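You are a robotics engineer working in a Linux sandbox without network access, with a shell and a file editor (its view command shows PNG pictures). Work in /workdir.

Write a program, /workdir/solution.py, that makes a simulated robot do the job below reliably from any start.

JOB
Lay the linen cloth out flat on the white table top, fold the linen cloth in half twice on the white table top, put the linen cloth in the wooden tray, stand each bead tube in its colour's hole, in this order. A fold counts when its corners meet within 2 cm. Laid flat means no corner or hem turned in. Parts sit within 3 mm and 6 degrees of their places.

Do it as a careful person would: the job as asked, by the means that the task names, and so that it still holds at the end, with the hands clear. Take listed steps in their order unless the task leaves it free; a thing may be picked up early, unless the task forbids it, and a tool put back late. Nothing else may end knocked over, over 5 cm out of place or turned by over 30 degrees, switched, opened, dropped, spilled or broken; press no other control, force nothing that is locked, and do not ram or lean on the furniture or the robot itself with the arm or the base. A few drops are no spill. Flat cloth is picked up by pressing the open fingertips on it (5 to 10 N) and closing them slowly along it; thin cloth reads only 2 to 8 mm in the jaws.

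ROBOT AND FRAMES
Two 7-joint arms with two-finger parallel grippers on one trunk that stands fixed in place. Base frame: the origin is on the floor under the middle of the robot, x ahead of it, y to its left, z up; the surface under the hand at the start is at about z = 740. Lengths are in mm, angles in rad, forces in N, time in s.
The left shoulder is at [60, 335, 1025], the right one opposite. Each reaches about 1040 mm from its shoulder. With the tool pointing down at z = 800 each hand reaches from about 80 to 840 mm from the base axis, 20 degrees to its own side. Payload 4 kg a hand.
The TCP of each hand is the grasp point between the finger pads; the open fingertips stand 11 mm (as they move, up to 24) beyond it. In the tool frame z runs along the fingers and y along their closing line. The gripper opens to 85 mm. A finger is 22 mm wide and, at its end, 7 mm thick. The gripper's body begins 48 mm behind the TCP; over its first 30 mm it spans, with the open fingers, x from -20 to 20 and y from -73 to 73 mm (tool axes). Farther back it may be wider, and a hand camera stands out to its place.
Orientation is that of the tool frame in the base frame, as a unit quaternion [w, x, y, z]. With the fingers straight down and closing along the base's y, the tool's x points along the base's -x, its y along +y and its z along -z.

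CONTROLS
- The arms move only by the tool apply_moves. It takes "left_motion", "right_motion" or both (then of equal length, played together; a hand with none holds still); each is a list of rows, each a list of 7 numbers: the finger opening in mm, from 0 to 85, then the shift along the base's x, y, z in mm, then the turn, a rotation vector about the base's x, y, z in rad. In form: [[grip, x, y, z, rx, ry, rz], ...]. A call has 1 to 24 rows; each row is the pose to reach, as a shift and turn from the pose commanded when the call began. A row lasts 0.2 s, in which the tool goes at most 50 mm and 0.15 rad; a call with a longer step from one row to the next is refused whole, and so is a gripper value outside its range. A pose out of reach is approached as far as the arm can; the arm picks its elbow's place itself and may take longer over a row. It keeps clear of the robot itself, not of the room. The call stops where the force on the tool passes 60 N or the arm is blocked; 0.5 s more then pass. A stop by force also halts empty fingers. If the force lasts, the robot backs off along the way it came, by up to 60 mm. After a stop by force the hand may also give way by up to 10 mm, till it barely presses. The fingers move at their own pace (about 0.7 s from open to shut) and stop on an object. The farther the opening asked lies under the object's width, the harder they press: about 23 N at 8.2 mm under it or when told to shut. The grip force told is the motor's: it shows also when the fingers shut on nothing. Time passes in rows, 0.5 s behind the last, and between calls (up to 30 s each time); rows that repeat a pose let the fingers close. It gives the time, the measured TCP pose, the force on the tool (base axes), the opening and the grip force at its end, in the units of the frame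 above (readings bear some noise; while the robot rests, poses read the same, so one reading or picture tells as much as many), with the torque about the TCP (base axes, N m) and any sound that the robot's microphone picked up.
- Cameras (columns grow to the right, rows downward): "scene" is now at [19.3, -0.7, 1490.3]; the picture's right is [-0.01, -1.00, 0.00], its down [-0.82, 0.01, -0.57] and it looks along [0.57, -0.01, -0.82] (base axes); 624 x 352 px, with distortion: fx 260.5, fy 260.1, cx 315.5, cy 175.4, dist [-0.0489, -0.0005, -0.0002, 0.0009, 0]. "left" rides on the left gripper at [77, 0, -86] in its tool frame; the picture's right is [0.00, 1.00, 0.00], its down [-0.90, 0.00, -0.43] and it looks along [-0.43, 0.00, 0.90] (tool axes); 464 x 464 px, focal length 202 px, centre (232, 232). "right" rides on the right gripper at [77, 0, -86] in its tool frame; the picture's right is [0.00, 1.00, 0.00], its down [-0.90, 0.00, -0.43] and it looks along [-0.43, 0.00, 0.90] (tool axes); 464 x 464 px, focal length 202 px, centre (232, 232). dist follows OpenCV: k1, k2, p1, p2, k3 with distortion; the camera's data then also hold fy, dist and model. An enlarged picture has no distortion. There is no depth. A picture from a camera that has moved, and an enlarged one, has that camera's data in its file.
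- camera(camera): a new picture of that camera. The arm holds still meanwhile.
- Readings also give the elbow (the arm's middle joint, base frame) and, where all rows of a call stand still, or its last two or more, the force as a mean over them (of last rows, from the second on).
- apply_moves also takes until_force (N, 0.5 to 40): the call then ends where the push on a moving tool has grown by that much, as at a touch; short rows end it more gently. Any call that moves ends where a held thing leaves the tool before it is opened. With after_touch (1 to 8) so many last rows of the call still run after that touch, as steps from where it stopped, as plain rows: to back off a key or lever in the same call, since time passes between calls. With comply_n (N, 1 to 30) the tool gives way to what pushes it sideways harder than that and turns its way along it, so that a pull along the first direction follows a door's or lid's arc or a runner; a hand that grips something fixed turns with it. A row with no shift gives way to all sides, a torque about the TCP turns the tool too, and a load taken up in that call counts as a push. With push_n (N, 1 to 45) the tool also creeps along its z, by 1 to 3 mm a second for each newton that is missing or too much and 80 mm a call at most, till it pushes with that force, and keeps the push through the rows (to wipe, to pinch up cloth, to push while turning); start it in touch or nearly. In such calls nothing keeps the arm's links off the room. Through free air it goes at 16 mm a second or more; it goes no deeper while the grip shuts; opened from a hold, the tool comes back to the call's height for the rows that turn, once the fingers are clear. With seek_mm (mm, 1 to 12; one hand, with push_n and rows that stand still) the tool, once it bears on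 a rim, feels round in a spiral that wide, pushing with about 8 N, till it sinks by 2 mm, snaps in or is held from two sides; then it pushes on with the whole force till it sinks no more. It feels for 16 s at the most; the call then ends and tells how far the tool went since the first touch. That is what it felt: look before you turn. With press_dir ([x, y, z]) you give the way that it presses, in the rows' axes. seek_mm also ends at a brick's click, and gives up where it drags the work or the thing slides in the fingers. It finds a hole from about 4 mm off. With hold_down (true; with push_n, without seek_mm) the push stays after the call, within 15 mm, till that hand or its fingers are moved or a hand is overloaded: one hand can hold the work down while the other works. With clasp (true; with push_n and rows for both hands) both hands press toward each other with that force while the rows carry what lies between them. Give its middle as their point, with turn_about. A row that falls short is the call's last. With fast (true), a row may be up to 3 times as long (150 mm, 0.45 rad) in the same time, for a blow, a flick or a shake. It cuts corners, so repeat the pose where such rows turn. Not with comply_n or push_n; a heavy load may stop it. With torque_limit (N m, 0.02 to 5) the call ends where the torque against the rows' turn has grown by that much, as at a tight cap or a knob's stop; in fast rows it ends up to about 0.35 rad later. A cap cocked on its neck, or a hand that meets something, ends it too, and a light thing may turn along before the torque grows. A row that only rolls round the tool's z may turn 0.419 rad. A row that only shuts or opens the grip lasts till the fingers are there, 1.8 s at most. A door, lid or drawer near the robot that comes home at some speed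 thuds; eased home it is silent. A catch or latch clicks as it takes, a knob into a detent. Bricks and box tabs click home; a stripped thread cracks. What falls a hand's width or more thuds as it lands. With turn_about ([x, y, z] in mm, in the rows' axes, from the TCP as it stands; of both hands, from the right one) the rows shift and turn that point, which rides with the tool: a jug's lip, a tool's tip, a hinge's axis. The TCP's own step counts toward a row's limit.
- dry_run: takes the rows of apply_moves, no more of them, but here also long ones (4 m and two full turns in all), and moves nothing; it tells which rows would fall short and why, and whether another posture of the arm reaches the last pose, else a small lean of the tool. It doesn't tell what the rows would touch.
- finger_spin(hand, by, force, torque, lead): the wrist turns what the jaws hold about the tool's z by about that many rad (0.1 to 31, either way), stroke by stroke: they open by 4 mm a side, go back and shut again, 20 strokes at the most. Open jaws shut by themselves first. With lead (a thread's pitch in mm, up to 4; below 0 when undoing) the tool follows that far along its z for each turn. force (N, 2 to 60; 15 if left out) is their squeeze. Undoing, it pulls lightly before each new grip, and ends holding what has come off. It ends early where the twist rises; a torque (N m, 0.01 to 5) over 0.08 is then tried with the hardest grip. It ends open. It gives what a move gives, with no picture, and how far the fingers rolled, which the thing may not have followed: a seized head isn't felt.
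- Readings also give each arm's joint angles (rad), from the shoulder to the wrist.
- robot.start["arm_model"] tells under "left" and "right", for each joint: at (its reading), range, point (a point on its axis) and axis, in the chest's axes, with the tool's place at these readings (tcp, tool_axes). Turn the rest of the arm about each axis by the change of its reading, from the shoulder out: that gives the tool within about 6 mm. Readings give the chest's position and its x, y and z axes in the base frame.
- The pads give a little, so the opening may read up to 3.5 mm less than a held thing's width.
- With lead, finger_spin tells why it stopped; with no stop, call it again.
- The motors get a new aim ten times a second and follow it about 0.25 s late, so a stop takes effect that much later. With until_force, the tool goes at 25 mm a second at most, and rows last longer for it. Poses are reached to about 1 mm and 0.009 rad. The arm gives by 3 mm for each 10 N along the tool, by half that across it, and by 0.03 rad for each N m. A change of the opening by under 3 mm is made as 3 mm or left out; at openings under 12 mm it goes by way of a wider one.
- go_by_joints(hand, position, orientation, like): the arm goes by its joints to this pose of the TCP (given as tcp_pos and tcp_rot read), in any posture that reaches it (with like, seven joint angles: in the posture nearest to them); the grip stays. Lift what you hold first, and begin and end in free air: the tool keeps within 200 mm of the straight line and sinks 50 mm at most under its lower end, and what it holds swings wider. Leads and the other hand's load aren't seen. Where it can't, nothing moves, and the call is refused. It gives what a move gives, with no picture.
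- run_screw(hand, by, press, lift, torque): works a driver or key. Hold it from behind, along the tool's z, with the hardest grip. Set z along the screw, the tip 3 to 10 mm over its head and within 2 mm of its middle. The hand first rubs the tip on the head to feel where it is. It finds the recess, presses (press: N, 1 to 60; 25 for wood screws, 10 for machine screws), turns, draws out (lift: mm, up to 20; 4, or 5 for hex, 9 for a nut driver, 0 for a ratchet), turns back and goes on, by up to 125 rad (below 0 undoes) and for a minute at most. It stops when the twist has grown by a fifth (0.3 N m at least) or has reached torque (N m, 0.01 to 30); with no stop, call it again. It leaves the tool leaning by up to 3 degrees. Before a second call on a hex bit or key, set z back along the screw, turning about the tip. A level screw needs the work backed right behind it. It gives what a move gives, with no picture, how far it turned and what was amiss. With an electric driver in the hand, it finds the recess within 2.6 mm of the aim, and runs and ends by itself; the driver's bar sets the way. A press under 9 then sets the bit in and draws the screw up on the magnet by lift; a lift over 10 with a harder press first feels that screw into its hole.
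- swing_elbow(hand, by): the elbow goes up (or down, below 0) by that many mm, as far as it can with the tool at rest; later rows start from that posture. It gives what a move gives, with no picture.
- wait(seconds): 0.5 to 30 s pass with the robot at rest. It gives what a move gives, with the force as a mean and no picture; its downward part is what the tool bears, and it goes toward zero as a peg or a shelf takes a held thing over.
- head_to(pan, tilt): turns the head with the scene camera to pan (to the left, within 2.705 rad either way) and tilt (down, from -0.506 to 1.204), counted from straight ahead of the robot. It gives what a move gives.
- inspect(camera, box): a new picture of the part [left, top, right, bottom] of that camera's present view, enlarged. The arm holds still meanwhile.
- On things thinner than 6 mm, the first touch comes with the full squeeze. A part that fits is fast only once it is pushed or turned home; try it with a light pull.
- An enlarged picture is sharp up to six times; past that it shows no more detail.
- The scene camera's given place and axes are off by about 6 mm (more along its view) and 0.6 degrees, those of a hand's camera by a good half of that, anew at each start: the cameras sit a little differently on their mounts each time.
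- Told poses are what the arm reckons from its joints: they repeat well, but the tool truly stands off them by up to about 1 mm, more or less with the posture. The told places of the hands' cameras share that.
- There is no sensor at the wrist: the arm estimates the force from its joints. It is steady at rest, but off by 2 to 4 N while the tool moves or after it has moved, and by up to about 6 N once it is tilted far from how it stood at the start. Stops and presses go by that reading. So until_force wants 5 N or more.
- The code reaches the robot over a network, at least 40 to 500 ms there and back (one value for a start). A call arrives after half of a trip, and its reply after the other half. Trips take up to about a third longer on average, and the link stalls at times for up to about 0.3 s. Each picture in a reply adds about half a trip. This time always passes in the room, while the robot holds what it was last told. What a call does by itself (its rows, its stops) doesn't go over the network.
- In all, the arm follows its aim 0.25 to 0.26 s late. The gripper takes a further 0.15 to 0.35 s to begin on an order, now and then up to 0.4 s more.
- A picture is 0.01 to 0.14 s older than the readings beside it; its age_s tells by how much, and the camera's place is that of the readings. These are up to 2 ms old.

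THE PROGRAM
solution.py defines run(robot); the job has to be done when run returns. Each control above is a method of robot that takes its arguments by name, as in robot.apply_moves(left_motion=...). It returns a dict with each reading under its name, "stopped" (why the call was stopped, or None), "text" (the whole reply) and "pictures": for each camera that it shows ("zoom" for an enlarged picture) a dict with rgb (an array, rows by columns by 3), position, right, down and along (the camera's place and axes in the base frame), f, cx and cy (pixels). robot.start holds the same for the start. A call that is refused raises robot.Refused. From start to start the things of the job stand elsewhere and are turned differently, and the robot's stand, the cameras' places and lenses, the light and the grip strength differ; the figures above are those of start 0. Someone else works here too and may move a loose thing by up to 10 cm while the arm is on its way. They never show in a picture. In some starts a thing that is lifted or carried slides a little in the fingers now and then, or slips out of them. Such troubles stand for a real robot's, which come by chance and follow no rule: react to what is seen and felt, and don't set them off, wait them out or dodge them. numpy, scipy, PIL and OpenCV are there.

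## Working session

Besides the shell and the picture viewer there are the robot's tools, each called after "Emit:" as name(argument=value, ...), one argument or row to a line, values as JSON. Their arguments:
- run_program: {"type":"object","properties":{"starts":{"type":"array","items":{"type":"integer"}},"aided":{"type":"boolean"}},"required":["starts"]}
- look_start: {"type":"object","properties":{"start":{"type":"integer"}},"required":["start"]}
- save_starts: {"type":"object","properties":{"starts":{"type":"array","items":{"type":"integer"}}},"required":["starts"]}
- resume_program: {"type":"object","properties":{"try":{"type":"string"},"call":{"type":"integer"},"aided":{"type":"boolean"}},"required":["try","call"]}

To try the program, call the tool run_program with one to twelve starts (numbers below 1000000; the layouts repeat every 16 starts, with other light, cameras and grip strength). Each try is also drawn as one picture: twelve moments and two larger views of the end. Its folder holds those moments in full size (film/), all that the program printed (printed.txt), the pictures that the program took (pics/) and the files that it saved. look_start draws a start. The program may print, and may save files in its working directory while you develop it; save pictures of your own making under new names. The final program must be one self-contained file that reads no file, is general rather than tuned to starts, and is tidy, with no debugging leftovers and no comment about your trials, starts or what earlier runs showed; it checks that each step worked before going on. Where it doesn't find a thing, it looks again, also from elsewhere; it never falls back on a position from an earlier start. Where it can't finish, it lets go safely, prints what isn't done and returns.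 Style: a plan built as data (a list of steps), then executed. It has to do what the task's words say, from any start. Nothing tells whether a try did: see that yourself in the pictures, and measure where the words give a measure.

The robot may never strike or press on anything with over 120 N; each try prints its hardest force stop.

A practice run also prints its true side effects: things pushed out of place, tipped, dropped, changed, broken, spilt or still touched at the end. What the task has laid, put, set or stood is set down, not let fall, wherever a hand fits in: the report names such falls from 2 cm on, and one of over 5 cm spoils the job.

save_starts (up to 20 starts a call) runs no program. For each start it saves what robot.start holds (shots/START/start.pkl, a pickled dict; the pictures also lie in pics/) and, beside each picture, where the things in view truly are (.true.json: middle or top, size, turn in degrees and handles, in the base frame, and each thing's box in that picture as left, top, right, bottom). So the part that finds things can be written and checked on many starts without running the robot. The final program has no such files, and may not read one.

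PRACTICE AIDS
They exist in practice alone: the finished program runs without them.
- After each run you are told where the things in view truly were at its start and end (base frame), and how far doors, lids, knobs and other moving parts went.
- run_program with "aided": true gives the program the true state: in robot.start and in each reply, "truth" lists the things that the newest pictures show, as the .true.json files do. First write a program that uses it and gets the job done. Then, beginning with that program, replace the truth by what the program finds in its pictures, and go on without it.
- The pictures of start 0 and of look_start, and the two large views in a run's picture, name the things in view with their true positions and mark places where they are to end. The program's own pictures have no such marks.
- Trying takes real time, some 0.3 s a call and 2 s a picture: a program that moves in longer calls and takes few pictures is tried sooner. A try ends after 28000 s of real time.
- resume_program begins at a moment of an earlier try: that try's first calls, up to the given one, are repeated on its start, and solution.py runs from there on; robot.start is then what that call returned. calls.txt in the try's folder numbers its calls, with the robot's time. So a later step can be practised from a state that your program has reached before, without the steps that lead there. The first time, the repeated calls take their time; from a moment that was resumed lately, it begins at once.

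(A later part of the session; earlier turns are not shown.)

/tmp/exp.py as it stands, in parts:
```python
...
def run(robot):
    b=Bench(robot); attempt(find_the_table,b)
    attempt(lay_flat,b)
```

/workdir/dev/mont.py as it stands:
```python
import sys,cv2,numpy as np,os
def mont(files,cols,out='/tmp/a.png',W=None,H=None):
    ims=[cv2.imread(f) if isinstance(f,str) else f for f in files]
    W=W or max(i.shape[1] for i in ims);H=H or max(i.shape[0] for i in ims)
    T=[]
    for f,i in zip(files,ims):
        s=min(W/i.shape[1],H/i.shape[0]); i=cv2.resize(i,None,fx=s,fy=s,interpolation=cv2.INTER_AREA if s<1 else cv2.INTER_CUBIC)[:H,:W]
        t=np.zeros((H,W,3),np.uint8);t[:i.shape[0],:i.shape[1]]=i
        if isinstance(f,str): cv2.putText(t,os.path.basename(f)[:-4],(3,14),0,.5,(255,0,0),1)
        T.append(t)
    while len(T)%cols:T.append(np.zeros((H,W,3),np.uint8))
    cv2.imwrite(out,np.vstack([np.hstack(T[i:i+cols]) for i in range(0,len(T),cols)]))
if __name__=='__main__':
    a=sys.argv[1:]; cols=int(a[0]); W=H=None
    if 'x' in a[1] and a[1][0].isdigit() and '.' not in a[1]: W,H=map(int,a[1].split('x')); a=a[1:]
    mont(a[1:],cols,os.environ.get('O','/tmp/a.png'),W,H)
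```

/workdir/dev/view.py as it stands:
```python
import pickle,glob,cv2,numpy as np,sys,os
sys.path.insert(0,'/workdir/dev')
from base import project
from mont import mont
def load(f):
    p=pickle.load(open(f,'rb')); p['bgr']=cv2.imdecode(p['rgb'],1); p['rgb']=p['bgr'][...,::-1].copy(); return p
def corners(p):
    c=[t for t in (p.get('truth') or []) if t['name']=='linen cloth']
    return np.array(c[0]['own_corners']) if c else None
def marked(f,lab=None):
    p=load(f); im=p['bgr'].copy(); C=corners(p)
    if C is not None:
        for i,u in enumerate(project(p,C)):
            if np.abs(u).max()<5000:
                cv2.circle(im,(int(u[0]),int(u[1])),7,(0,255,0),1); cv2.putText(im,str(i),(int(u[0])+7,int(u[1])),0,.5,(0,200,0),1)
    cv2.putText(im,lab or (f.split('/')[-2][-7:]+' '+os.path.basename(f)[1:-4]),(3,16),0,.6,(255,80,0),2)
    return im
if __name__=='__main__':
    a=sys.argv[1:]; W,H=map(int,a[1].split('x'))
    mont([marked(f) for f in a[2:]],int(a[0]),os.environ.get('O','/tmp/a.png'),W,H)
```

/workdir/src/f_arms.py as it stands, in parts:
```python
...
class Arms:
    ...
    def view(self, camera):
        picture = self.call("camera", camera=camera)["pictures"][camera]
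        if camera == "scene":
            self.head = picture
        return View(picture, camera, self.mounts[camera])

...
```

Emit:
run_program(
  starts=[0,1,2,3,4,5,6,8,9,10,12,13],
  aided=true,
)

```text
start 0: the program ran to its end; ended at 169 s after 61 calls; force stops 0; side effects: none; picture: runs/019_start0/film.png
truly, at the start (base frame, mm): linen cloth middle [776.0, 144.0, 757.0], its own corners [[784.0, 238.0, 745.0], [760.0, 166.0, 742.0], [674.0, 103.0, 766.0], [895.0, 91.0, 741.0]], 34% lying open; white table top top [704.0, -35.0, 740.0], turned -135.0 degrees; wooden tray top [579.0, -111.0, 745.0], turned 63.0 degrees; wooden tray middle [556.0, -100.0, 754.0], turned 63.0 degrees; bead tube middle [415.0, 43.0, 768.0], turned 97.0 degrees; bead tube middle [368.0, -21.0, 768.0], turned 110.0 degrees; bead tube middle [479.0, -244.0, 768.0], turned -166.0 degrees; bead tube middle [319.0, -70.0, 768.0], turned -160.0 degrees
truly, at the end (base frame, mm): linen cloth middle [787.0, 155.0, 749.0], its own corners [[768.0, 152.0, 741.0], [916.0, 27.0, 752.0], [762.0, 146.0, 742.0], [661.0, 285.0, 746.0]], 54% lying open; white table top top [704.0, -35.0, 740.0], turned -135.0 degrees; wooden tray top [579.0, -111.0, 745.0], turned 63.0 degrees; wooden tray middle [556.0, -100.0, 754.0], turned 63.0 degrees; bead tube middle [415.0, 43.0, 768.0], turned 97.0 degrees; bead tube middle [368.0, -21.0, 768.0], turned 110.0 degrees; bead tube middle [479.0, -244.0, 768.0], turned -166.0 degrees; bead tube middle [319.0, -70.0, 768.0], turned -160.0 degrees; cone holder middle [906.0, 392.0, 774.0], turned -135.0 degrees; tension disc middle [951.0, 347.0, 762.0], turned -135.0 degrees; violet cord cone middle [1033.0,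 265.0, 813.0], turned -135.0 degrees; tension weight middle [988.0, 310.0, 759.0], turned -135.0 degrees

start 1: the program ran to its end; ended at 162 s after 64 calls; force stops 0; side effects: none; picture: runs/019_start1/film.png
truly, at the start (base frame, mm): linen cloth middle [546.0, 195.0, 757.0], its own corners [[469.0, 286.0, 776.0], [521.0, 196.0, 741.0], [511.0, 145.0, 741.0], [631.0, 279.0, 741.0]], 31% lying open; white table top top [672.0, 23.0, 740.0], turned -90.0 degrees; wooden tray top [472.0, -67.0, 745.0], turned -164.0 degrees; wooden tray middle [479.0, -91.0, 754.0], turned -164.0 degrees; bead tube middle [706.0, -60.0, 768.0], turned 85.0 degrees; bead tube middle [492.0, -275.0, 768.0], turned 18.0 degrees; bead tube middle [686.0, -180.0, 768.0], turned 179.0 degrees; bead tube middle [652.0, 47.0, 768.0], turned -178.0 degrees; cone holder middle [513.0, 468.0, 774.0], turned -90.0 degrees; tension disc middle [577.0, 468.0, 762.0], turned -90.0 degrees; violet cord cone middle [693.0, 468.0, 813.0], turned -90.0 degrees; tension weight middle [629.0, 468.0, 759.0], turned -90.0 degrees; spooler parts board middle [605.0, 508.0, 757.0], turned -90.0 degrees; tension disc middle [511.0, 548.0, 762.0], turned -90.0 degrees; guide mast middle [695.0, 548.0, 835.0], turned -90.0 degrees; guide arm middle [604.0, 548.0, 765.0], turned -90.0 degrees
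truly, at the end (base frame, mm): linen cloth middle [576.0, 214.0, 749.0], its own corners [[525.0, 166.0, 747.0], [757.0, 208.0, 748.0], [517.0, 199.0, 750.0], [412.0, 254.0, 741.0]], 49% lying open; white table top top [672.0, 23.0, 740.0], turned -90.0 degrees; wooden tray top [472.0, -67.0, 745.0], turned -164.0 degrees; wooden tray middle [479.0, -91.0, 754.0], turned -164.0 degrees; bead tube middle [706.0, -60.0, 768.0], turned 85.0 degrees; bead tube middle [492.0, -275.0, 768.0], turned 18.0 degrees; bead tube middle [686.0, -180.0, 768.0], turned 179.0 degrees; bead tube middle [652.0, 47.0, 768.0], turned -178.0 degrees; cone holder middle [513.0, 468.0, 774.0], turned -90.0 degrees; tension disc middle [577.0, 468.0, 762.0], turned -90.0 degrees; violet cord cone middle [693.0, 468.0, 813.0], turned -90.0 degrees; tension weight middle [629.0, 468.0, 759.0], turned -90.0 degrees; spooler parts board middle [605.0, 508.0, 757.0], turned -90.0 degrees; tension disc middle [511.0, 548.0, 762.0], turned -90.0 degrees; guide mast middle [695.0, 548.0, 835.0], turned -90.0 degrees; guide arm middle [604.0, 548.0, 765.0], turned -90.0 degrees

start 2: the program ran to its end; ended at 62 s after 24 calls; force stops 0; side effects: none; picture: runs/019_start2/film.png
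truly, at the start (base frame, mm): linen cloth middle [778.0, 224.0, 760.0], its own corners [[786.0, 315.0, 766.0], [762.0, 252.0, 742.0], [696.0, 223.0, 741.0], [881.0, 178.0, 741.0]], 27% lying open; white table top top [704.0, 36.0, 740.0], turned -135.0 degrees; wooden tray top [524.0, 110.0, 745.0], turned -128.0 degrees; wooden tray middle [544.0, 94.0, 754.0], turned -128.0 degrees; bead tube middle [562.0, -163.0, 768.0], turned 13.0 degrees; bead tube middle [432.0, -120.0, 768.0], turned -120.0 degrees; bead tube middle [692.0, -201.0, 768.0], turned -168.0 degrees; bead tube middle [744.0, -130.0, 768.0], turned 69.0 degrees
truly, at the end (base frame, mm): linen cloth middle [779.0, 198.0, 750.0], its own corners [[788.0, 225.0, 741.0], [626.0, 268.0, 744.0], [748.0, 194.0, 741.0], [878.0, 132.0, 741.0]], 38% lying open; white table top top [704.0, 36.0, 740.0], turned -135.0 degrees; wooden tray top [524.0, 110.0, 745.0], turned -128.0 degrees; wooden tray middle [544.0, 94.0, 754.0], turned -128.0 degrees; bead tube middle [562.0, -163.0, 768.0], turned 13.0 degrees; bead tube middle [432.0, -120.0, 768.0], turned -120.0 degrees; bead tube middle [692.0, -201.0, 768.0], turned -168.0 degrees; bead tube middle [744.0, -130.0, 768.0], turned 69.0 degrees; cone holder middle [906.0, 463.0, 774.0], turned -135.0 degrees; tension disc middle [951.0, 418.0, 762.0], turned -135.0 degrees; violet cord cone middle [1033.0, 336.0, 813.0], turned -135.0 degrees; spooler parts board middle [999.0, 426.0, 757.0], turned -135.0 degrees; door middle [298.0, -864.0, 999.0], turned to 0.0 degrees (shut 0.0, open 100.0); guide arm middle [1027.0, 455.0, 765.0], turned -135.0 degrees
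truly, parts that move: door turns from 0 (shut) to 100 (open) degrees: 0 at the start, 0 to 0 on the way, 0 at the end

start 3: the program ran to its end; ended at 168 s after 61 calls; force stops 0; side effects: none; picture: runs/019_start3/film.png
truly, at the start (base frame, mm): linen cloth middle [661.0, 131.0, 759.0], its own corners [[594.0, 188.0, 759.0], [635.0, 125.0, 741.0], [608.0, 78.0, 741.0], [745.0, 173.0, 741.0]], 23% lying open; white table top top [723.0, -27.0, 740.0], turned -90.0 degrees; wooden tray top [730.0, -102.0, 745.0], turned 121.0 degrees; wooden tray middle [708.0, -115.0, 754.0], turned 121.0 degrees; bead tube middle [702.0, -290.0, 768.0], turned 14.0 degrees; bead tube middle [521.0, -319.0, 768.0], turned 145.0 degrees; bead tube middle [752.0, -297.0, 768.0], turned 27.0 degrees; bead tube middle [510.0, -212.0, 768.0], turned 26.0 degrees; cone holder middle [563.0, 418.0, 774.0], turned -90.0 degrees; tension disc middle [627.0, 418.0, 762.0], turned -90.0 degrees; tension weight middle [679.0, 418.0, 759.0], turned -90.0 degrees; violet cord cone middle [743.0, 418.0, 813.0], turned -90.0 degrees; spooler parts board middle [655.0, 458.0, 757.0], turned -90.0 degrees; tension disc middle [561.0, 498.0, 762.0], turned -90.0 degrees; guide arm middle [654.0, 498.0, 765.0], turned -90.0 degrees
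truly, at the end (base frame, mm): linen cloth middle [739.0, 175.0, 755.0], its own corners [[720.0, 201.0, 741.0], [829.0, 189.0, 740.0], [626.0, 101.0, 754.0], [690.0, 207.0, 741.0]], 27% lying open; white table top top [723.0, -27.0, 740.0], turned -90.0 degrees; wooden tray top [730.0, -102.0, 745.0], turned 121.0 degrees; wooden tray middle [708.0, -115.0, 754.0], turned 121.0 degrees; bead tube middle [702.0, -290.0, 768.0], turned 14.0 degrees; bead tube middle [521.0, -319.0, 768.0], turned 145.0 degrees; bead tube middle [752.0, -297.0, 768.0], turned 27.0 degrees; bead tube middle [510.0, -212.0, 768.0], turned 26.0 degrees; violet cord cone middle [743.0, 418.0, 813.0], turned -90.0 degrees; tension disc middle [627.0, 418.0, 762.0], turned -90.0 degrees; tension weight middle [679.0, 418.0, 759.0], turned -90.0 degrees; cone holder middle [563.0, 418.0, 774.0], turned -90.0 degrees; guide mast middle [745.0, 498.0, 835.0], turned -90.0 degrees; spooler parts board middle [655.0, 458.0, 757.0], turned -90.0 degrees; guide arm middle [654.0, 498.0, 765.0], turned -90.0 degrees; tension disc middle [561.0, 498.0, 762.0], turned -90.0 degrees

start 4: the program ran to its end; ended at 160 s after 61 calls; force stops 0; side effects: none; picture: runs/019_start4/film.png
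truly, at the start (base frame, mm): linen cloth middle [567.0, 162.0, 760.0], its own corners [[488.0, 203.0, 762.0], [552.0, 154.0, 741.0], [514.0, 107.0, 741.0], [656.0, 209.0, 741.0]], 23% lying open; white table top top [672.0, 23.0, 740.0], turned -90.0 degrees; wooden tray top [670.0, -54.0, 745.0], turned 165.0 degrees; wooden tray middle [663.0, -78.0, 754.0], turned 165.0 degrees; bead tube middle [460.0, -34.0, 768.0], turned -60.0 degrees; bead tube middle [493.0, -203.0, 768.0], turned -27.0 degrees; bead tube middle [737.0, -282.0, 768.0], turned -27.0 degrees; bead tube middle [562.0, -262.0, 768.0], turned 70.0 degrees; cone holder middle [513.0, 468.0, 774.0], turned -90.0 degrees; tension disc middle [577.0, 468.0, 762.0], turned -90.0 degrees; tension weight middle [629.0, 468.0, 759.0], turned -90.0 degrees; violet cord cone middle [693.0, 468.0, 813.0], turned -90.0 degrees; spooler parts board middle [605.0, 508.0, 757.0], turned -90.0 degrees; tension disc middle [511.0, 548.0, 762.0], turned -90.0 degrees; guide arm middle [604.0, 548.0, 765.0], turned -90.0 degrees; guide mast middle [695.0, 548.0, 835.0], turned -90.0 degrees
truly, at the end (base frame, mm): linen cloth middle [633.0, 226.0, 750.0], its own corners [[666.0, 317.0, 742.0], [607.0, 172.0, 741.0], [619.0, 83.0, 749.0], [631.0, 333.0, 752.0]], 32% lying open; white table top top [672.0, 23.0, 740.0], turned -90.0 degrees; wooden tray top [670.0, -54.0, 745.0], turned 165.0 degrees; wooden tray middle [663.0, -78.0, 754.0], turned 165.0 degrees; bead tube middle [460.0, -34.0, 768.0], turned -60.0 degrees; bead tube middle [493.0, -203.0, 768.0], turned -27.0 degrees; bead tube middle [737.0, -282.0, 768.0], turned -27.0 degrees; bead tube middle [562.0, -262.0, 768.0], turned 70.0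 degrees; cone holder middle [513.0, 468.0, 774.0], turned -90.0 degrees; tension disc middle [577.0, 468.0, 762.0], turned -90.0 degrees; violet cord cone middle [693.0, 468.0, 813.0], turned -90.0 degrees; tension weight middle [629.0, 468.0, 759.0], turned -90.0 degrees; tension disc middle [511.0, 548.0, 762.0], turned -90.0 degrees; spooler parts board middle [605.0, 508.0, 757.0], turned -90.0 degrees; guide arm middle [604.0, 548.0, 765.0], turned -90.0 degrees; guide mast middle [695.0, 548.0, 835.0], turned -90.0 degrees

start 5: the program ran to its end; ended at 157 s after 61 calls; force stops 0; side effects: none; picture: runs/019_start5/film.png
truly, at the start (base frame, mm): linen cloth middle [796.0, 151.0, 758.0], its own corners [[816.0, 271.0, 760.0], [774.0, 167.0, 742.0], [711.0, 125.0, 741.0], [886.0, 130.0, 741.0]], 26% lying open; white table top top [704.0, -35.0, 740.0], turned -135.0 degrees; wooden tray top [706.0, -141.0, 745.0], turned 50.0 degrees; wooden tray middle [687.0, -125.0, 754.0], turned 50.0 degrees; bead tube middle [440.0, 8.0, 768.0], turned 75.0 degrees; bead tube middle [355.0, -72.0, 768.0], turned 60.0 degrees; bead tube middle [391.0, 32.0, 768.0], turned 27.0 degrees; bead tube middle [482.0, -46.0, 768.0], turned -118.0 degrees
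truly, at the end (base frame, mm): linen cloth middle [774.0, 185.0, 750.0], its own corners [[905.0, 51.0, 759.0], [764.0, 188.0, 747.0], [682.0, 320.0, 747.0], [767.0, 172.0, 741.0]], 38% lying open; white table top top [704.0, -35.0, 740.0], turned -135.0 degrees; wooden tray top [706.0, -141.0, 745.0], turned 50.0 degrees; wooden tray middle [687.0, -125.0, 754.0], turned 50.0 degrees; bead tube middle [440.0, 8.0, 768.0], turned 75.0 degrees; bead tube middle [355.0, -72.0, 768.0], turned 60.0 degrees; bead tube middle [391.0, 32.0, 768.0], turned 27.0 degrees; bead tube middle [482.0, -46.0, 768.0], turned -118.0 degrees; cone holder middle [906.0, 392.0, 774.0], turned -135.0 degrees; tension disc middle [951.0, 347.0, 762.0], turned -135.0 degrees; tension weight middle [988.0, 310.0, 759.0], turned -135.0 degrees; violet cord cone middle [1033.0, 265.0, 813.0], turned -135.0 degrees

start 6: the program ran to its end; ended at 137 s after 54 calls; force stops 0; side effects: kit cloth is still touched; picture: runs/019_start6/film.png
truly, at the start (base frame, mm): linen cloth middle [598.0, 176.0, 760.0], its own corners [[524.0, 236.0, 767.0], [574.0, 170.0, 743.0], [555.0, 97.0, 741.0], [676.0, 229.0, 741.0]], 23% lying open; white table top top [722.0, 23.0, 740.0], turned -90.0 degrees; wooden tray top [685.0, -103.0, 745.0], turned -87.0 degrees; wooden tray middle [710.0, -102.0, 754.0], turned -87.0 degrees; bead tube middle [778.0, -258.0, 768.0], turned -147.0 degrees; bead tube middle [500.0, -199.0, 768.0], turned 26.0 degrees; bead tube middle [712.0, -270.0, 768.0], turned -119.0 degrees; bead tube middle [520.0, -245.0, 768.0], turned 97.0 degrees; cone holder middle [563.0, 468.0, 774.0], turned -90.0 degrees; tension disc middle [627.0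, 468.0, 762.0], turned -90.0 degrees
truly, at the end (base frame, mm): linen cloth middle [528.0, 221.0, 749.0], its own corners [[433.0, 77.0, 777.0], [671.0, 120.0, 741.0], [637.0, 295.0, 744.0], [443.0, 281.0, 741.0]], 67% lying open; white table top top [722.0, 23.0, 740.0], turned -90.0 degrees; wooden tray top [685.0, -103.0, 745.0], turned -87.0 degrees; wooden tray middle [710.0, -102.0, 754.0], turned -87.0 degrees; bead tube middle [778.0, -258.0, 768.0], turned -147.0 degrees; bead tube middle [500.0, -199.0, 768.0], turned 26.0 degrees; bead tube middle [712.0, -270.0, 768.0], turned -119.0 degrees; bead tube middle [520.0, -245.0, 768.0], turned 97.0 degrees; tension weight middle [679.0, 468.0, 759.0], turned -90.0 degrees; tension disc middle [627.0, 468.0, 762.0], turned -90.0 degrees; violet cord cone middle [743.0, 468.0, 813.0], turned -90.0 degrees; cone holder middle [563.0, 468.0, 774.0], turned -90.0 degrees; spooler parts board middle [655.0, 508.0, 757.0], turned -90.0 degrees; guide arm middle [654.0, 548.0, 765.0], turned -90.0 degrees; guide mast middle [745.0, 548.0, 835.0], turned -90.0 degrees; tension disc middle [561.0, 548.0, 762.0], turned -90.0 degrees

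start 8: the program ran to its end; ended at 183 s after 62 calls; force stops 0; side effects: none; picture: runs/019_start8/film.png
truly, at the start (base frame, mm): linen cloth middle [585.0, 263.0, 759.0], its own corners [[524.0, 332.0, 750.0], [550.0, 265.0, 742.0], [529.0, 218.0, 743.0], [678.0, 305.0, 741.0]], 27% lying open; white table top top [722.0, 73.0, 740.0], turned -90.0 degrees; wooden tray top [590.0, -43.0, 745.0], turned -23.0 degrees; wooden tray middle [600.0, -20.0, 754.0], turned -23.0 degrees; bead tube middle [572.0, -241.0, 768.0], turned 160.0 degrees; bead tube middle [497.0, -204.0, 768.0], turned -141.0 degrees; bead tube middle [716.0, -207.0, 768.0], turned -158.0 degrees; bead tube middle [428.0, -192.0, 768.0], turned 74.0 degrees; cone holder middle [563.0, 518.0, 774.0], turned -90.0 degrees; tension disc middle [627.0, 518.0, 762.0], turned -90.0 degrees
truly, at the end (base frame, mm): linen cloth middle [616.0, 259.0, 745.0], its own corners [[745.0, 126.0, 741.0], [741.0, 388.0, 741.0], [478.0, 389.0, 741.0], [520.0, 148.0, 742.0]], 79% lying open; white table top top [722.0, 73.0, 740.0], turned -90.0 degrees; wooden tray top [590.0, -43.0, 745.0], turned -23.0 degrees; wooden tray middle [600.0, -20.0, 754.0], turned -23.0 degrees; bead tube middle [572.0, -241.0, 768.0], turned 160.0 degrees; bead tube middle [497.0, -204.0, 768.0], turned -141.0 degrees; bead tube middle [716.0, -207.0, 768.0], turned -158.0 degrees; bead tube middle [428.0, -192.0, 768.0], turned 74.0 degrees; cone holder middle [563.0, 518.0, 774.0], turned -90.0 degrees; tension disc middle [627.0, 518.0, 762.0], turned -90.0 degrees; violet cord cone middle [743.0, 518.0, 813.0], turned -90.0 degrees; tension weight middle [679.0, 518.0, 759.0],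 turned -90.0 degrees; tension disc middle [561.0, 598.0, 762.0], turned -90.0 degrees; spooler parts board middle [655.0, 558.0, 757.0], turned -90.0 degrees; guide arm middle [654.0, 598.0, 765.0], turned -90.0 degrees; guide mast middle [745.0, 598.0, 835.0], turned -90.0 degrees

start 9: the program ran to its end; ended at 191 s after 63 calls; force stops 0; side effects: none; picture: runs/019_start9/film.png
truly, at the start (base frame, mm): linen cloth middle [646.0, 210.0, 759.0], its own corners [[570.0, 267.0, 770.0], [619.0, 205.0, 743.0], [597.0, 145.0, 741.0], [725.0, 242.0, 741.0]], 24% lying open; white table top top [772.0, 23.0, 740.0], turned -90.0 degrees; wooden tray top [619.0, -59.0, 745.0], turned -88.0 degrees; wooden tray middle [644.0, -59.0, 754.0], turned -88.0 degrees; bead tube middle [613.0, -240.0, 768.0], turned -176.0 degrees; bead tube middle [538.0, -281.0, 768.0], turned 158.0 degrees; bead tube middle [722.0, -238.0, 768.0], turned 44.0 degrees; bead tube middle [526.0, -231.0, 768.0], turned -52.0 degrees; cone holder middle [613.0, 468.0, 774.0], turned -90.0 degrees; tension disc middle [677.0, 468.0, 762.0], turned -90.0 degrees
truly, at the end (base frame, mm): linen cloth middle [719.0, 216.0, 750.0], its own corners [[883.0, 165.0, 741.0], [753.0, 217.0, 741.0], [546.0, 265.0, 758.0], [727.0, 214.0, 742.0]], 33% lying open; white table top top [772.0, 23.0, 740.0], turned -90.0 degrees; wooden tray top [619.0, -59.0, 745.0], turned -88.0 degrees; wooden tray middle [644.0, -59.0, 754.0], turned -88.0 degrees; bead tube middle [613.0, -240.0, 768.0], turned -176.0 degrees; bead tube middle [538.0, -281.0, 768.0], turned 158.0 degrees; bead tube middle [722.0, -238.0, 768.0], turned 44.0 degrees; bead tube middle [526.0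, -231.0, 768.0], turned -52.0 degrees; cone holder middle [613.0, 468.0, 774.0], turned -90.0 degrees; tension disc middle [677.0, 468.0, 762.0], turned -90.0 degrees; violet cord cone middle [793.0, 468.0, 813.0], turned -90.0 degrees; tension weight middle [729.0, 468.0, 759.0], turned -90.0 degrees; spooler parts board middle [705.0, 508.0, 757.0], turned -90.0 degrees; guide mast middle [795.0, 548.0, 835.0], turned -90.0 degrees; tension disc middle [611.0, 548.0, 762.0], turned -90.0 degrees; guide arm middle [704.0, 548.0, 765.0], turned -90.0 degrees

start 10: the program ran to its end; ended at 163 s after 66 calls; force stops 0; side effects: none; picture: runs/019_start10/film.png
truly, at the start (base frame, mm): linen cloth middle [605.0, 203.0, 757.0], its own corners [[540.0, 278.0, 748.0], [564.0, 204.0, 742.0], [576.0, 159.0, 750.0], [706.0, 233.0, 741.0]], 29% lying open; white table top top [672.0, 23.0, 740.0], turned -90.0 degrees; wooden tray top [716.0, -61.0, 745.0], turned 75.0 degrees; wooden tray middle [692.0, -55.0, 754.0], turned 75.0 degrees; bead tube middle [459.0, -109.0, 768.0], turned -103.0 degrees; bead tube middle [460.0, -243.0, 768.0], turned 63.0 degrees; bead tube middle [595.0, -246.0, 768.0], turned -107.0 degrees; bead tube middle [418.0, -44.0, 768.0], turned 67.0 degrees; cone holder middle [513.0, 468.0, 774.0], turned -90.0 degrees; tension disc middle [577.0, 468.0, 762.0], turned -90.0 degrees; violet cord cone middle [693.0, 468.0, 813.0], turned -90.0 degrees; tension weight middle [629.0, 468.0, 759.0], turned -90.0 degrees; spooler parts board middle [605.0, 508.0, 757.0], turned -90.0 degrees
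truly, at the end (base frame, mm): linen cloth middle [673.0, 205.0, 753.0], its own corners [[524.0, 174.0, 743.0], [695.0, 191.0, 743.0], [831.0, 253.0, 757.0], [639.0, 188.0, 746.0]], 31% lying open; white table top top [672.0, 23.0, 740.0], turned -90.0 degrees; wooden tray top [716.0, -61.0, 745.0], turned 75.0 degrees; wooden tray middle [692.0, -55.0, 754.0], turned 75.0 degrees; bead tube middle [459.0, -109.0, 768.0], turned -103.0 degrees; bead tube middle [460.0, -243.0, 768.0], turned 63.0 degrees; bead tube middle [595.0, -246.0, 768.0], turned -107.0 degrees; bead tube middle [418.0, -44.0, 768.0], turned 67.0 degrees; violet cord cone middle [693.0, 468.0, 813.0], turned -90.0 degrees; tension disc middle [577.0, 468.0, 762.0], turned -90.0 degrees; cone holder middle [513.0, 468.0, 774.0], turned -90.0 degrees; tension weight middle [629.0, 468.0, 759.0], turned -90.0 degrees; guide mast middle [695.0, 548.0, 835.0], turned -90.0 degrees; spooler parts board middle [605.0, 508.0, 757.0], turned -90.0 degrees; guide arm middle [604.0, 548.0, 765.0], turned -90.0 degrees; tension disc middle [511.0, 548.0, 762.0], turned -90.0 degrees

start 12: the program ran to its end; ended at 169 s after 59 calls; force stops 0; side effects: none; picture: runs/019_start12/film.png
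truly, at the start (base frame, mm): linen cloth middle [606.0, 96.0, 757.0], its own corners [[546.0, 201.0, 741.0], [580.0, 91.0, 741.0], [572.0, 19.0, 741.0], [670.0, 156.0, 741.0]], 28% lying open; white table top top [673.0, -77.0, 740.0], turned -90.0 degrees; wooden tray top [502.0, -189.0, 745.0], turned -87.0 degrees; wooden tray middle [527.0, -188.0, 754.0], turned -87.0 degrees; bead tube middle [482.0, -351.0, 768.0], turned -8.0 degrees; bead tube middle [419.0, -380.0, 768.0], turned 35.0 degrees; bead tube middle [584.0, -345.0, 768.0], turned -92.0 degrees; bead tube middle [655.0, -383.0, 768.0], turned -34.0 degrees; cone holder middle [513.0, 368.0, 774.0], turned -90.0 degrees; tension disc middle [577.0, 368.0, 762.0], turned -90.0 degrees; violet cord cone middle [693.0, 368.0, 813.0], turned -90.0 degrees; tension weight middle [629.0, 368.0, 759.0], turned -90.0 degrees
truly, at the end (base frame, mm): linen cloth middle [694.0, 116.0, 750.0], its own corners [[611.0, 90.0, 741.0], [660.0, 119.0, 741.0], [750.0, 73.0, 741.0], [669.0, 132.0, 741.0]], 29% lying open; white table top top [673.0, -77.0, 740.0], turned -90.0 degrees; wooden tray top [502.0, -189.0, 745.0], turned -87.0 degrees; wooden tray middle [527.0, -188.0, 754.0], turned -87.0 degrees; bead tube middle [482.0, -351.0, 768.0], turned -8.0 degrees; bead tube middle [419.0, -380.0, 768.0], turned 35.0 degrees; bead tube middle [584.0, -345.0, 768.0], turned -92.0 degrees; bead tube middle [655.0, -383.0, 768.0], turned -34.0 degrees; cone holder middle [513.0, 368.0, 774.0], turned -90.0 degrees; tension disc middle [577.0, 368.0, 762.0], turned -90.0 degrees; violet cord cone middle [693.0, 368.0, 813.0], turned -90.0 degrees; tension weight middle [629.0, 368.0, 759.0], turned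 -90.0 degrees; tension disc middle [511.0, 448.0, 762.0], turned -90.0 degrees; spooler parts board middle [605.0, 408.0, 757.0], turned -90.0 degrees; guide mast middle [695.0, 448.0, 835.0], turned -90.0 degrees; guide arm middle [604.0, 448.0, 765.0], turned -90.0 degrees

start 13: the program ran to its end; ended at 173 s after 57 calls; force stops 0; side effects: none; picture: runs/019_start13/film.png
truly, at the start (base frame, mm): linen cloth middle [705.0, 270.0, 759.0], its own corners [[651.0, 339.0, 750.0], [668.0, 269.0, 743.0], [636.0, 232.0, 741.0], [800.0, 291.0, 741.0]], 24% lying open; white table top top [704.0, 36.0, 740.0], turned -135.0 degrees; wooden tray top [435.0, 55.0, 745.0], turned -52.0 degrees; wooden tray middle [455.0, 70.0, 754.0], turned -52.0 degrees; bead tube middle [355.0, -55.0, 768.0], turned 62.0 degrees; bead tube middle [680.0, 91.0, 768.0], turned 96.0 degrees; bead tube middle [544.0, -165.0, 768.0], turned -112.0 degrees; bead tube middle [597.0, -134.0, 768.0], turned -138.0 degrees
truly, at the end (base frame, mm): linen cloth middle [820.0, 188.0, 751.0], its own corners [[757.0, 95.0, 741.0], [788.0, 300.0, 742.0], [797.0, 155.0, 741.0], [914.0, 96.0, 741.0]], 48% lying open; white table top top [704.0, 36.0, 740.0], turned -135.0 degrees; wooden tray top [435.0, 55.0, 745.0], turned -52.0 degrees; wooden tray middle [455.0, 70.0, 754.0], turned -52.0 degrees; bead tube middle [355.0, -55.0, 768.0], turned 62.0 degrees; bead tube middle [680.0, 91.0, 768.0], turned 96.0 degrees; bead tube middle [544.0, -165.0, 768.0], turned -112.0 degrees; bead tube middle [597.0, -134.0, 768.0], turned -138.0 degrees; door middle [298.0, -864.0, 999.0], turned to 0.0 degrees (shut 0.0, open 100.0); violet cord cone middle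 [1033.0, 336.0, 813.0], turned -135.0 degrees; cone holder middle [906.0, 463.0, 774.0], turned -135.0 degrees; tension disc middle [951.0, 418.0, 762.0], turned -135.0 degrees; tension weight middle [988.0, 381.0, 759.0], turned -135.0 degrees
truly, parts that move: door turns from 0 (shut) to 100 (open) degrees: 0 at the start, 0 to 0 on the way, 0 at the end
```

```bash
cd /workdir; cat > dev/brief.sh <<'E'
# brief.sh RUN [pattern]
for d in $(ls -d /workdir/runs/$1_start* | sort -t t -k3 -n); do echo "== ${d##*start}: $(grep -E "${2:-.}" $d/log.txt | sed -E 's/^\[([0-9]+) [0-9]+s\] +//; s/\[\[.*//; s/it is not spread out//; s/STATE +area [0-9.]+ open/->/; s/ACT //; s/ lean0.0//g' | cut -c1-${3:-110} | tr '\n' '|')"; done
E
sh dev/brief.sh 019 "STATE|ACT|TROUBLE|Error|SHORT|span"; python3 - <<'E'
import glob,re,subprocess
fs=[]
for k in (0,1,3,4,5,8,9,10,12,13):
    d=f'/workdir/runs/019_start{k}'; n=[int(m) for m in re.findall(r'\[(\d+) \d+s\] STATE',open(d+'/log.txt').read())]
    fs+=[glob.glob(f'{d}/d{i:03d}*')[0] for i in n[1:5]]
subprocess.run(['python3','dev/view.py','8','240x240']+fs)
E
```

```text
== 0: -> 0.34 |kite l c3@2 a90 l0.98 lean0.5 L0|-> 0.45 |kite l c1@4 a92 l0.93 L0|-> 0.54 |kite l c3@3 a85 l0.98 L0|-> 0.52 |kite l c1@5 a85 l0.98 L0|-> 0.54 |TROUBLE lay_flat () the cloth does not lie flat|
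== 1: -> 0.31 |kite l c3@1 a91 l0.95 L0|-> 0.41 |kite l c1@6 a90 l0.98 L0|-> 0.5 |kite r c3@5 a80 l0.70 L0|-> 0.51 |kite l c1@7 a82 l0.91 L0|-> 0.49 |TROUBLE lay_flat () the cloth does not lie flat|
== 2: -> 0.27 |kite l c3@7 a95 l0.80 lean0.3 L0|-> 0.39 |kite l c1@2 a92 l0.93 L0|TROUBLE lay_flat () a move was stopped: stopped in row 2 (left hand): the held thing left the tool; the comman|
== 3: -> 0.23 |kite l c2@4 a77 l0.50 L0|-> 0.36 |kite l c0@3 a87 l1.00 L0|-> 0.3 |kite l c2@53 a82 l0.52 L0|-> 0.33 |kite l c1@27 a88 l0.44 L0|-> 0.27 |TROUBLE lay_flat () the cloth does not lie flat|
== 4: -> 0.23 |kite l c2@0 a82 l0.58 L0|-> 0.27 |kite l c3@31 a96 l0.77 L0|-> 0.28 |kite l c3@59 a107 l0.14 L0|-> 0.32 |away l c0@25 a95 l0.58 lean0.1 r c2@70 a94 l0.85 L291|span 216 [3.2, 2.3]|-> 0.32 |TROUBLE lay_flat () the cloth does not lie flat|
== 5: -> 0.26 |kite l c2@5 a89 l0.64 L0|-> 0.36 |kite l c0@6 a85 l0.98 L0|-> 0.38 |kite l c2@37 a83 l0.53 L0|-> 0.37 |kite l c0@4 a65 l0.14 L0|-> 0.38 |TROUBLE lay_flat () the cloth does not lie flat|
== 6: -> 0.23 |kite l c3@39 a90 l0.62 L0|-> 0.32 |away l c3@54 a80 l0.26 lean0.3 r c2@42 a91 l0.87 lean0.3 L180|span 163 [2.3, 2.1]|-> 0.63 |toward l c3@62 a48 l0.00 r c0@6 a87 l1.00 lean0.4 L249|span 193 [2.3, 1.6]|-> 0.71 |away l c1@2 a91 l0.95 r c0@2 a87 l0.57 L254|TROUBLE lay_flat () a move was stopped: stopped in row 2 (left hand): the held thing left the tool; the comman|
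== 8: -> 0.27 |kite l c3@2 a91 l0.68 L0|-> 0.43 |away l c3@2 a91 l0.74 lean0.2 r c1@4 a89 l1.00 lean0.1 L292|span 215 [2.0, 2.0]|-> 0.42 |toward l c3@1 a82 l0.47 r c0@6 a89 l0.99 lean0.3 L242|span 203 [2.4, 2.0]|-> 0.68 |away l c1@1 a83 l0.73 r c0@9 a64 l0.11 L265|span 215 [2.0, 2.4]|-> 0.79 |TROUBLE lay_flat () the cloth does not lie flat|
== 9: -> 0.24 |kite l c2@4 a80 l0.71 L0|-> 0.37 |kite l c0@3 a88 l1.00 L0|-> 0.45 |kite l c2@2 a68 l0.15 L0|-> 0.42 |kite l c0@61 a146 l0.00 L0|-> 0.33 |TROUBLE lay_flat () the cloth does not lie flat|
== 10: -> 0.29 |kite l c2@47 a88 l1.00 L0|-> 0.37 |kite l c0@2 a87 l0.51 L0|-> 0.41 |kite r c2@1 a97 l0.74 L0|-> 0.39 |kite l c2@76 a152 l0.00 L0|-> 0.31 |TROUBLE lay_flat () the cloth does not lie flat|
== 12: -> 0.28 |kite l c0@2 a87 l1.00 L0|-> 0.43 |kite l c2@3 a81 l0.82 L0|-> 0.35 |kite l c0@2 a82 l0.77 L0|-> 0.32 |kite l c1@1 a94 l0.67 L0|-> 0.29 |TROUBLE lay_flat () the cloth does not lie flat|
== 13: -> 0.24 |kite l c2@4 a90 l0.57 L0|-> 0.36 |kite l c0@4 a85 l0.98 L0|-> 0.37 |kite l c2@36 a95 l0.65 L0|-> 0.4 |kite l c3@31 a101 l0.41 lean0.1 L0|-> 0.48 |TROUBLE lay_flat () the cloth does not lie flat|
```

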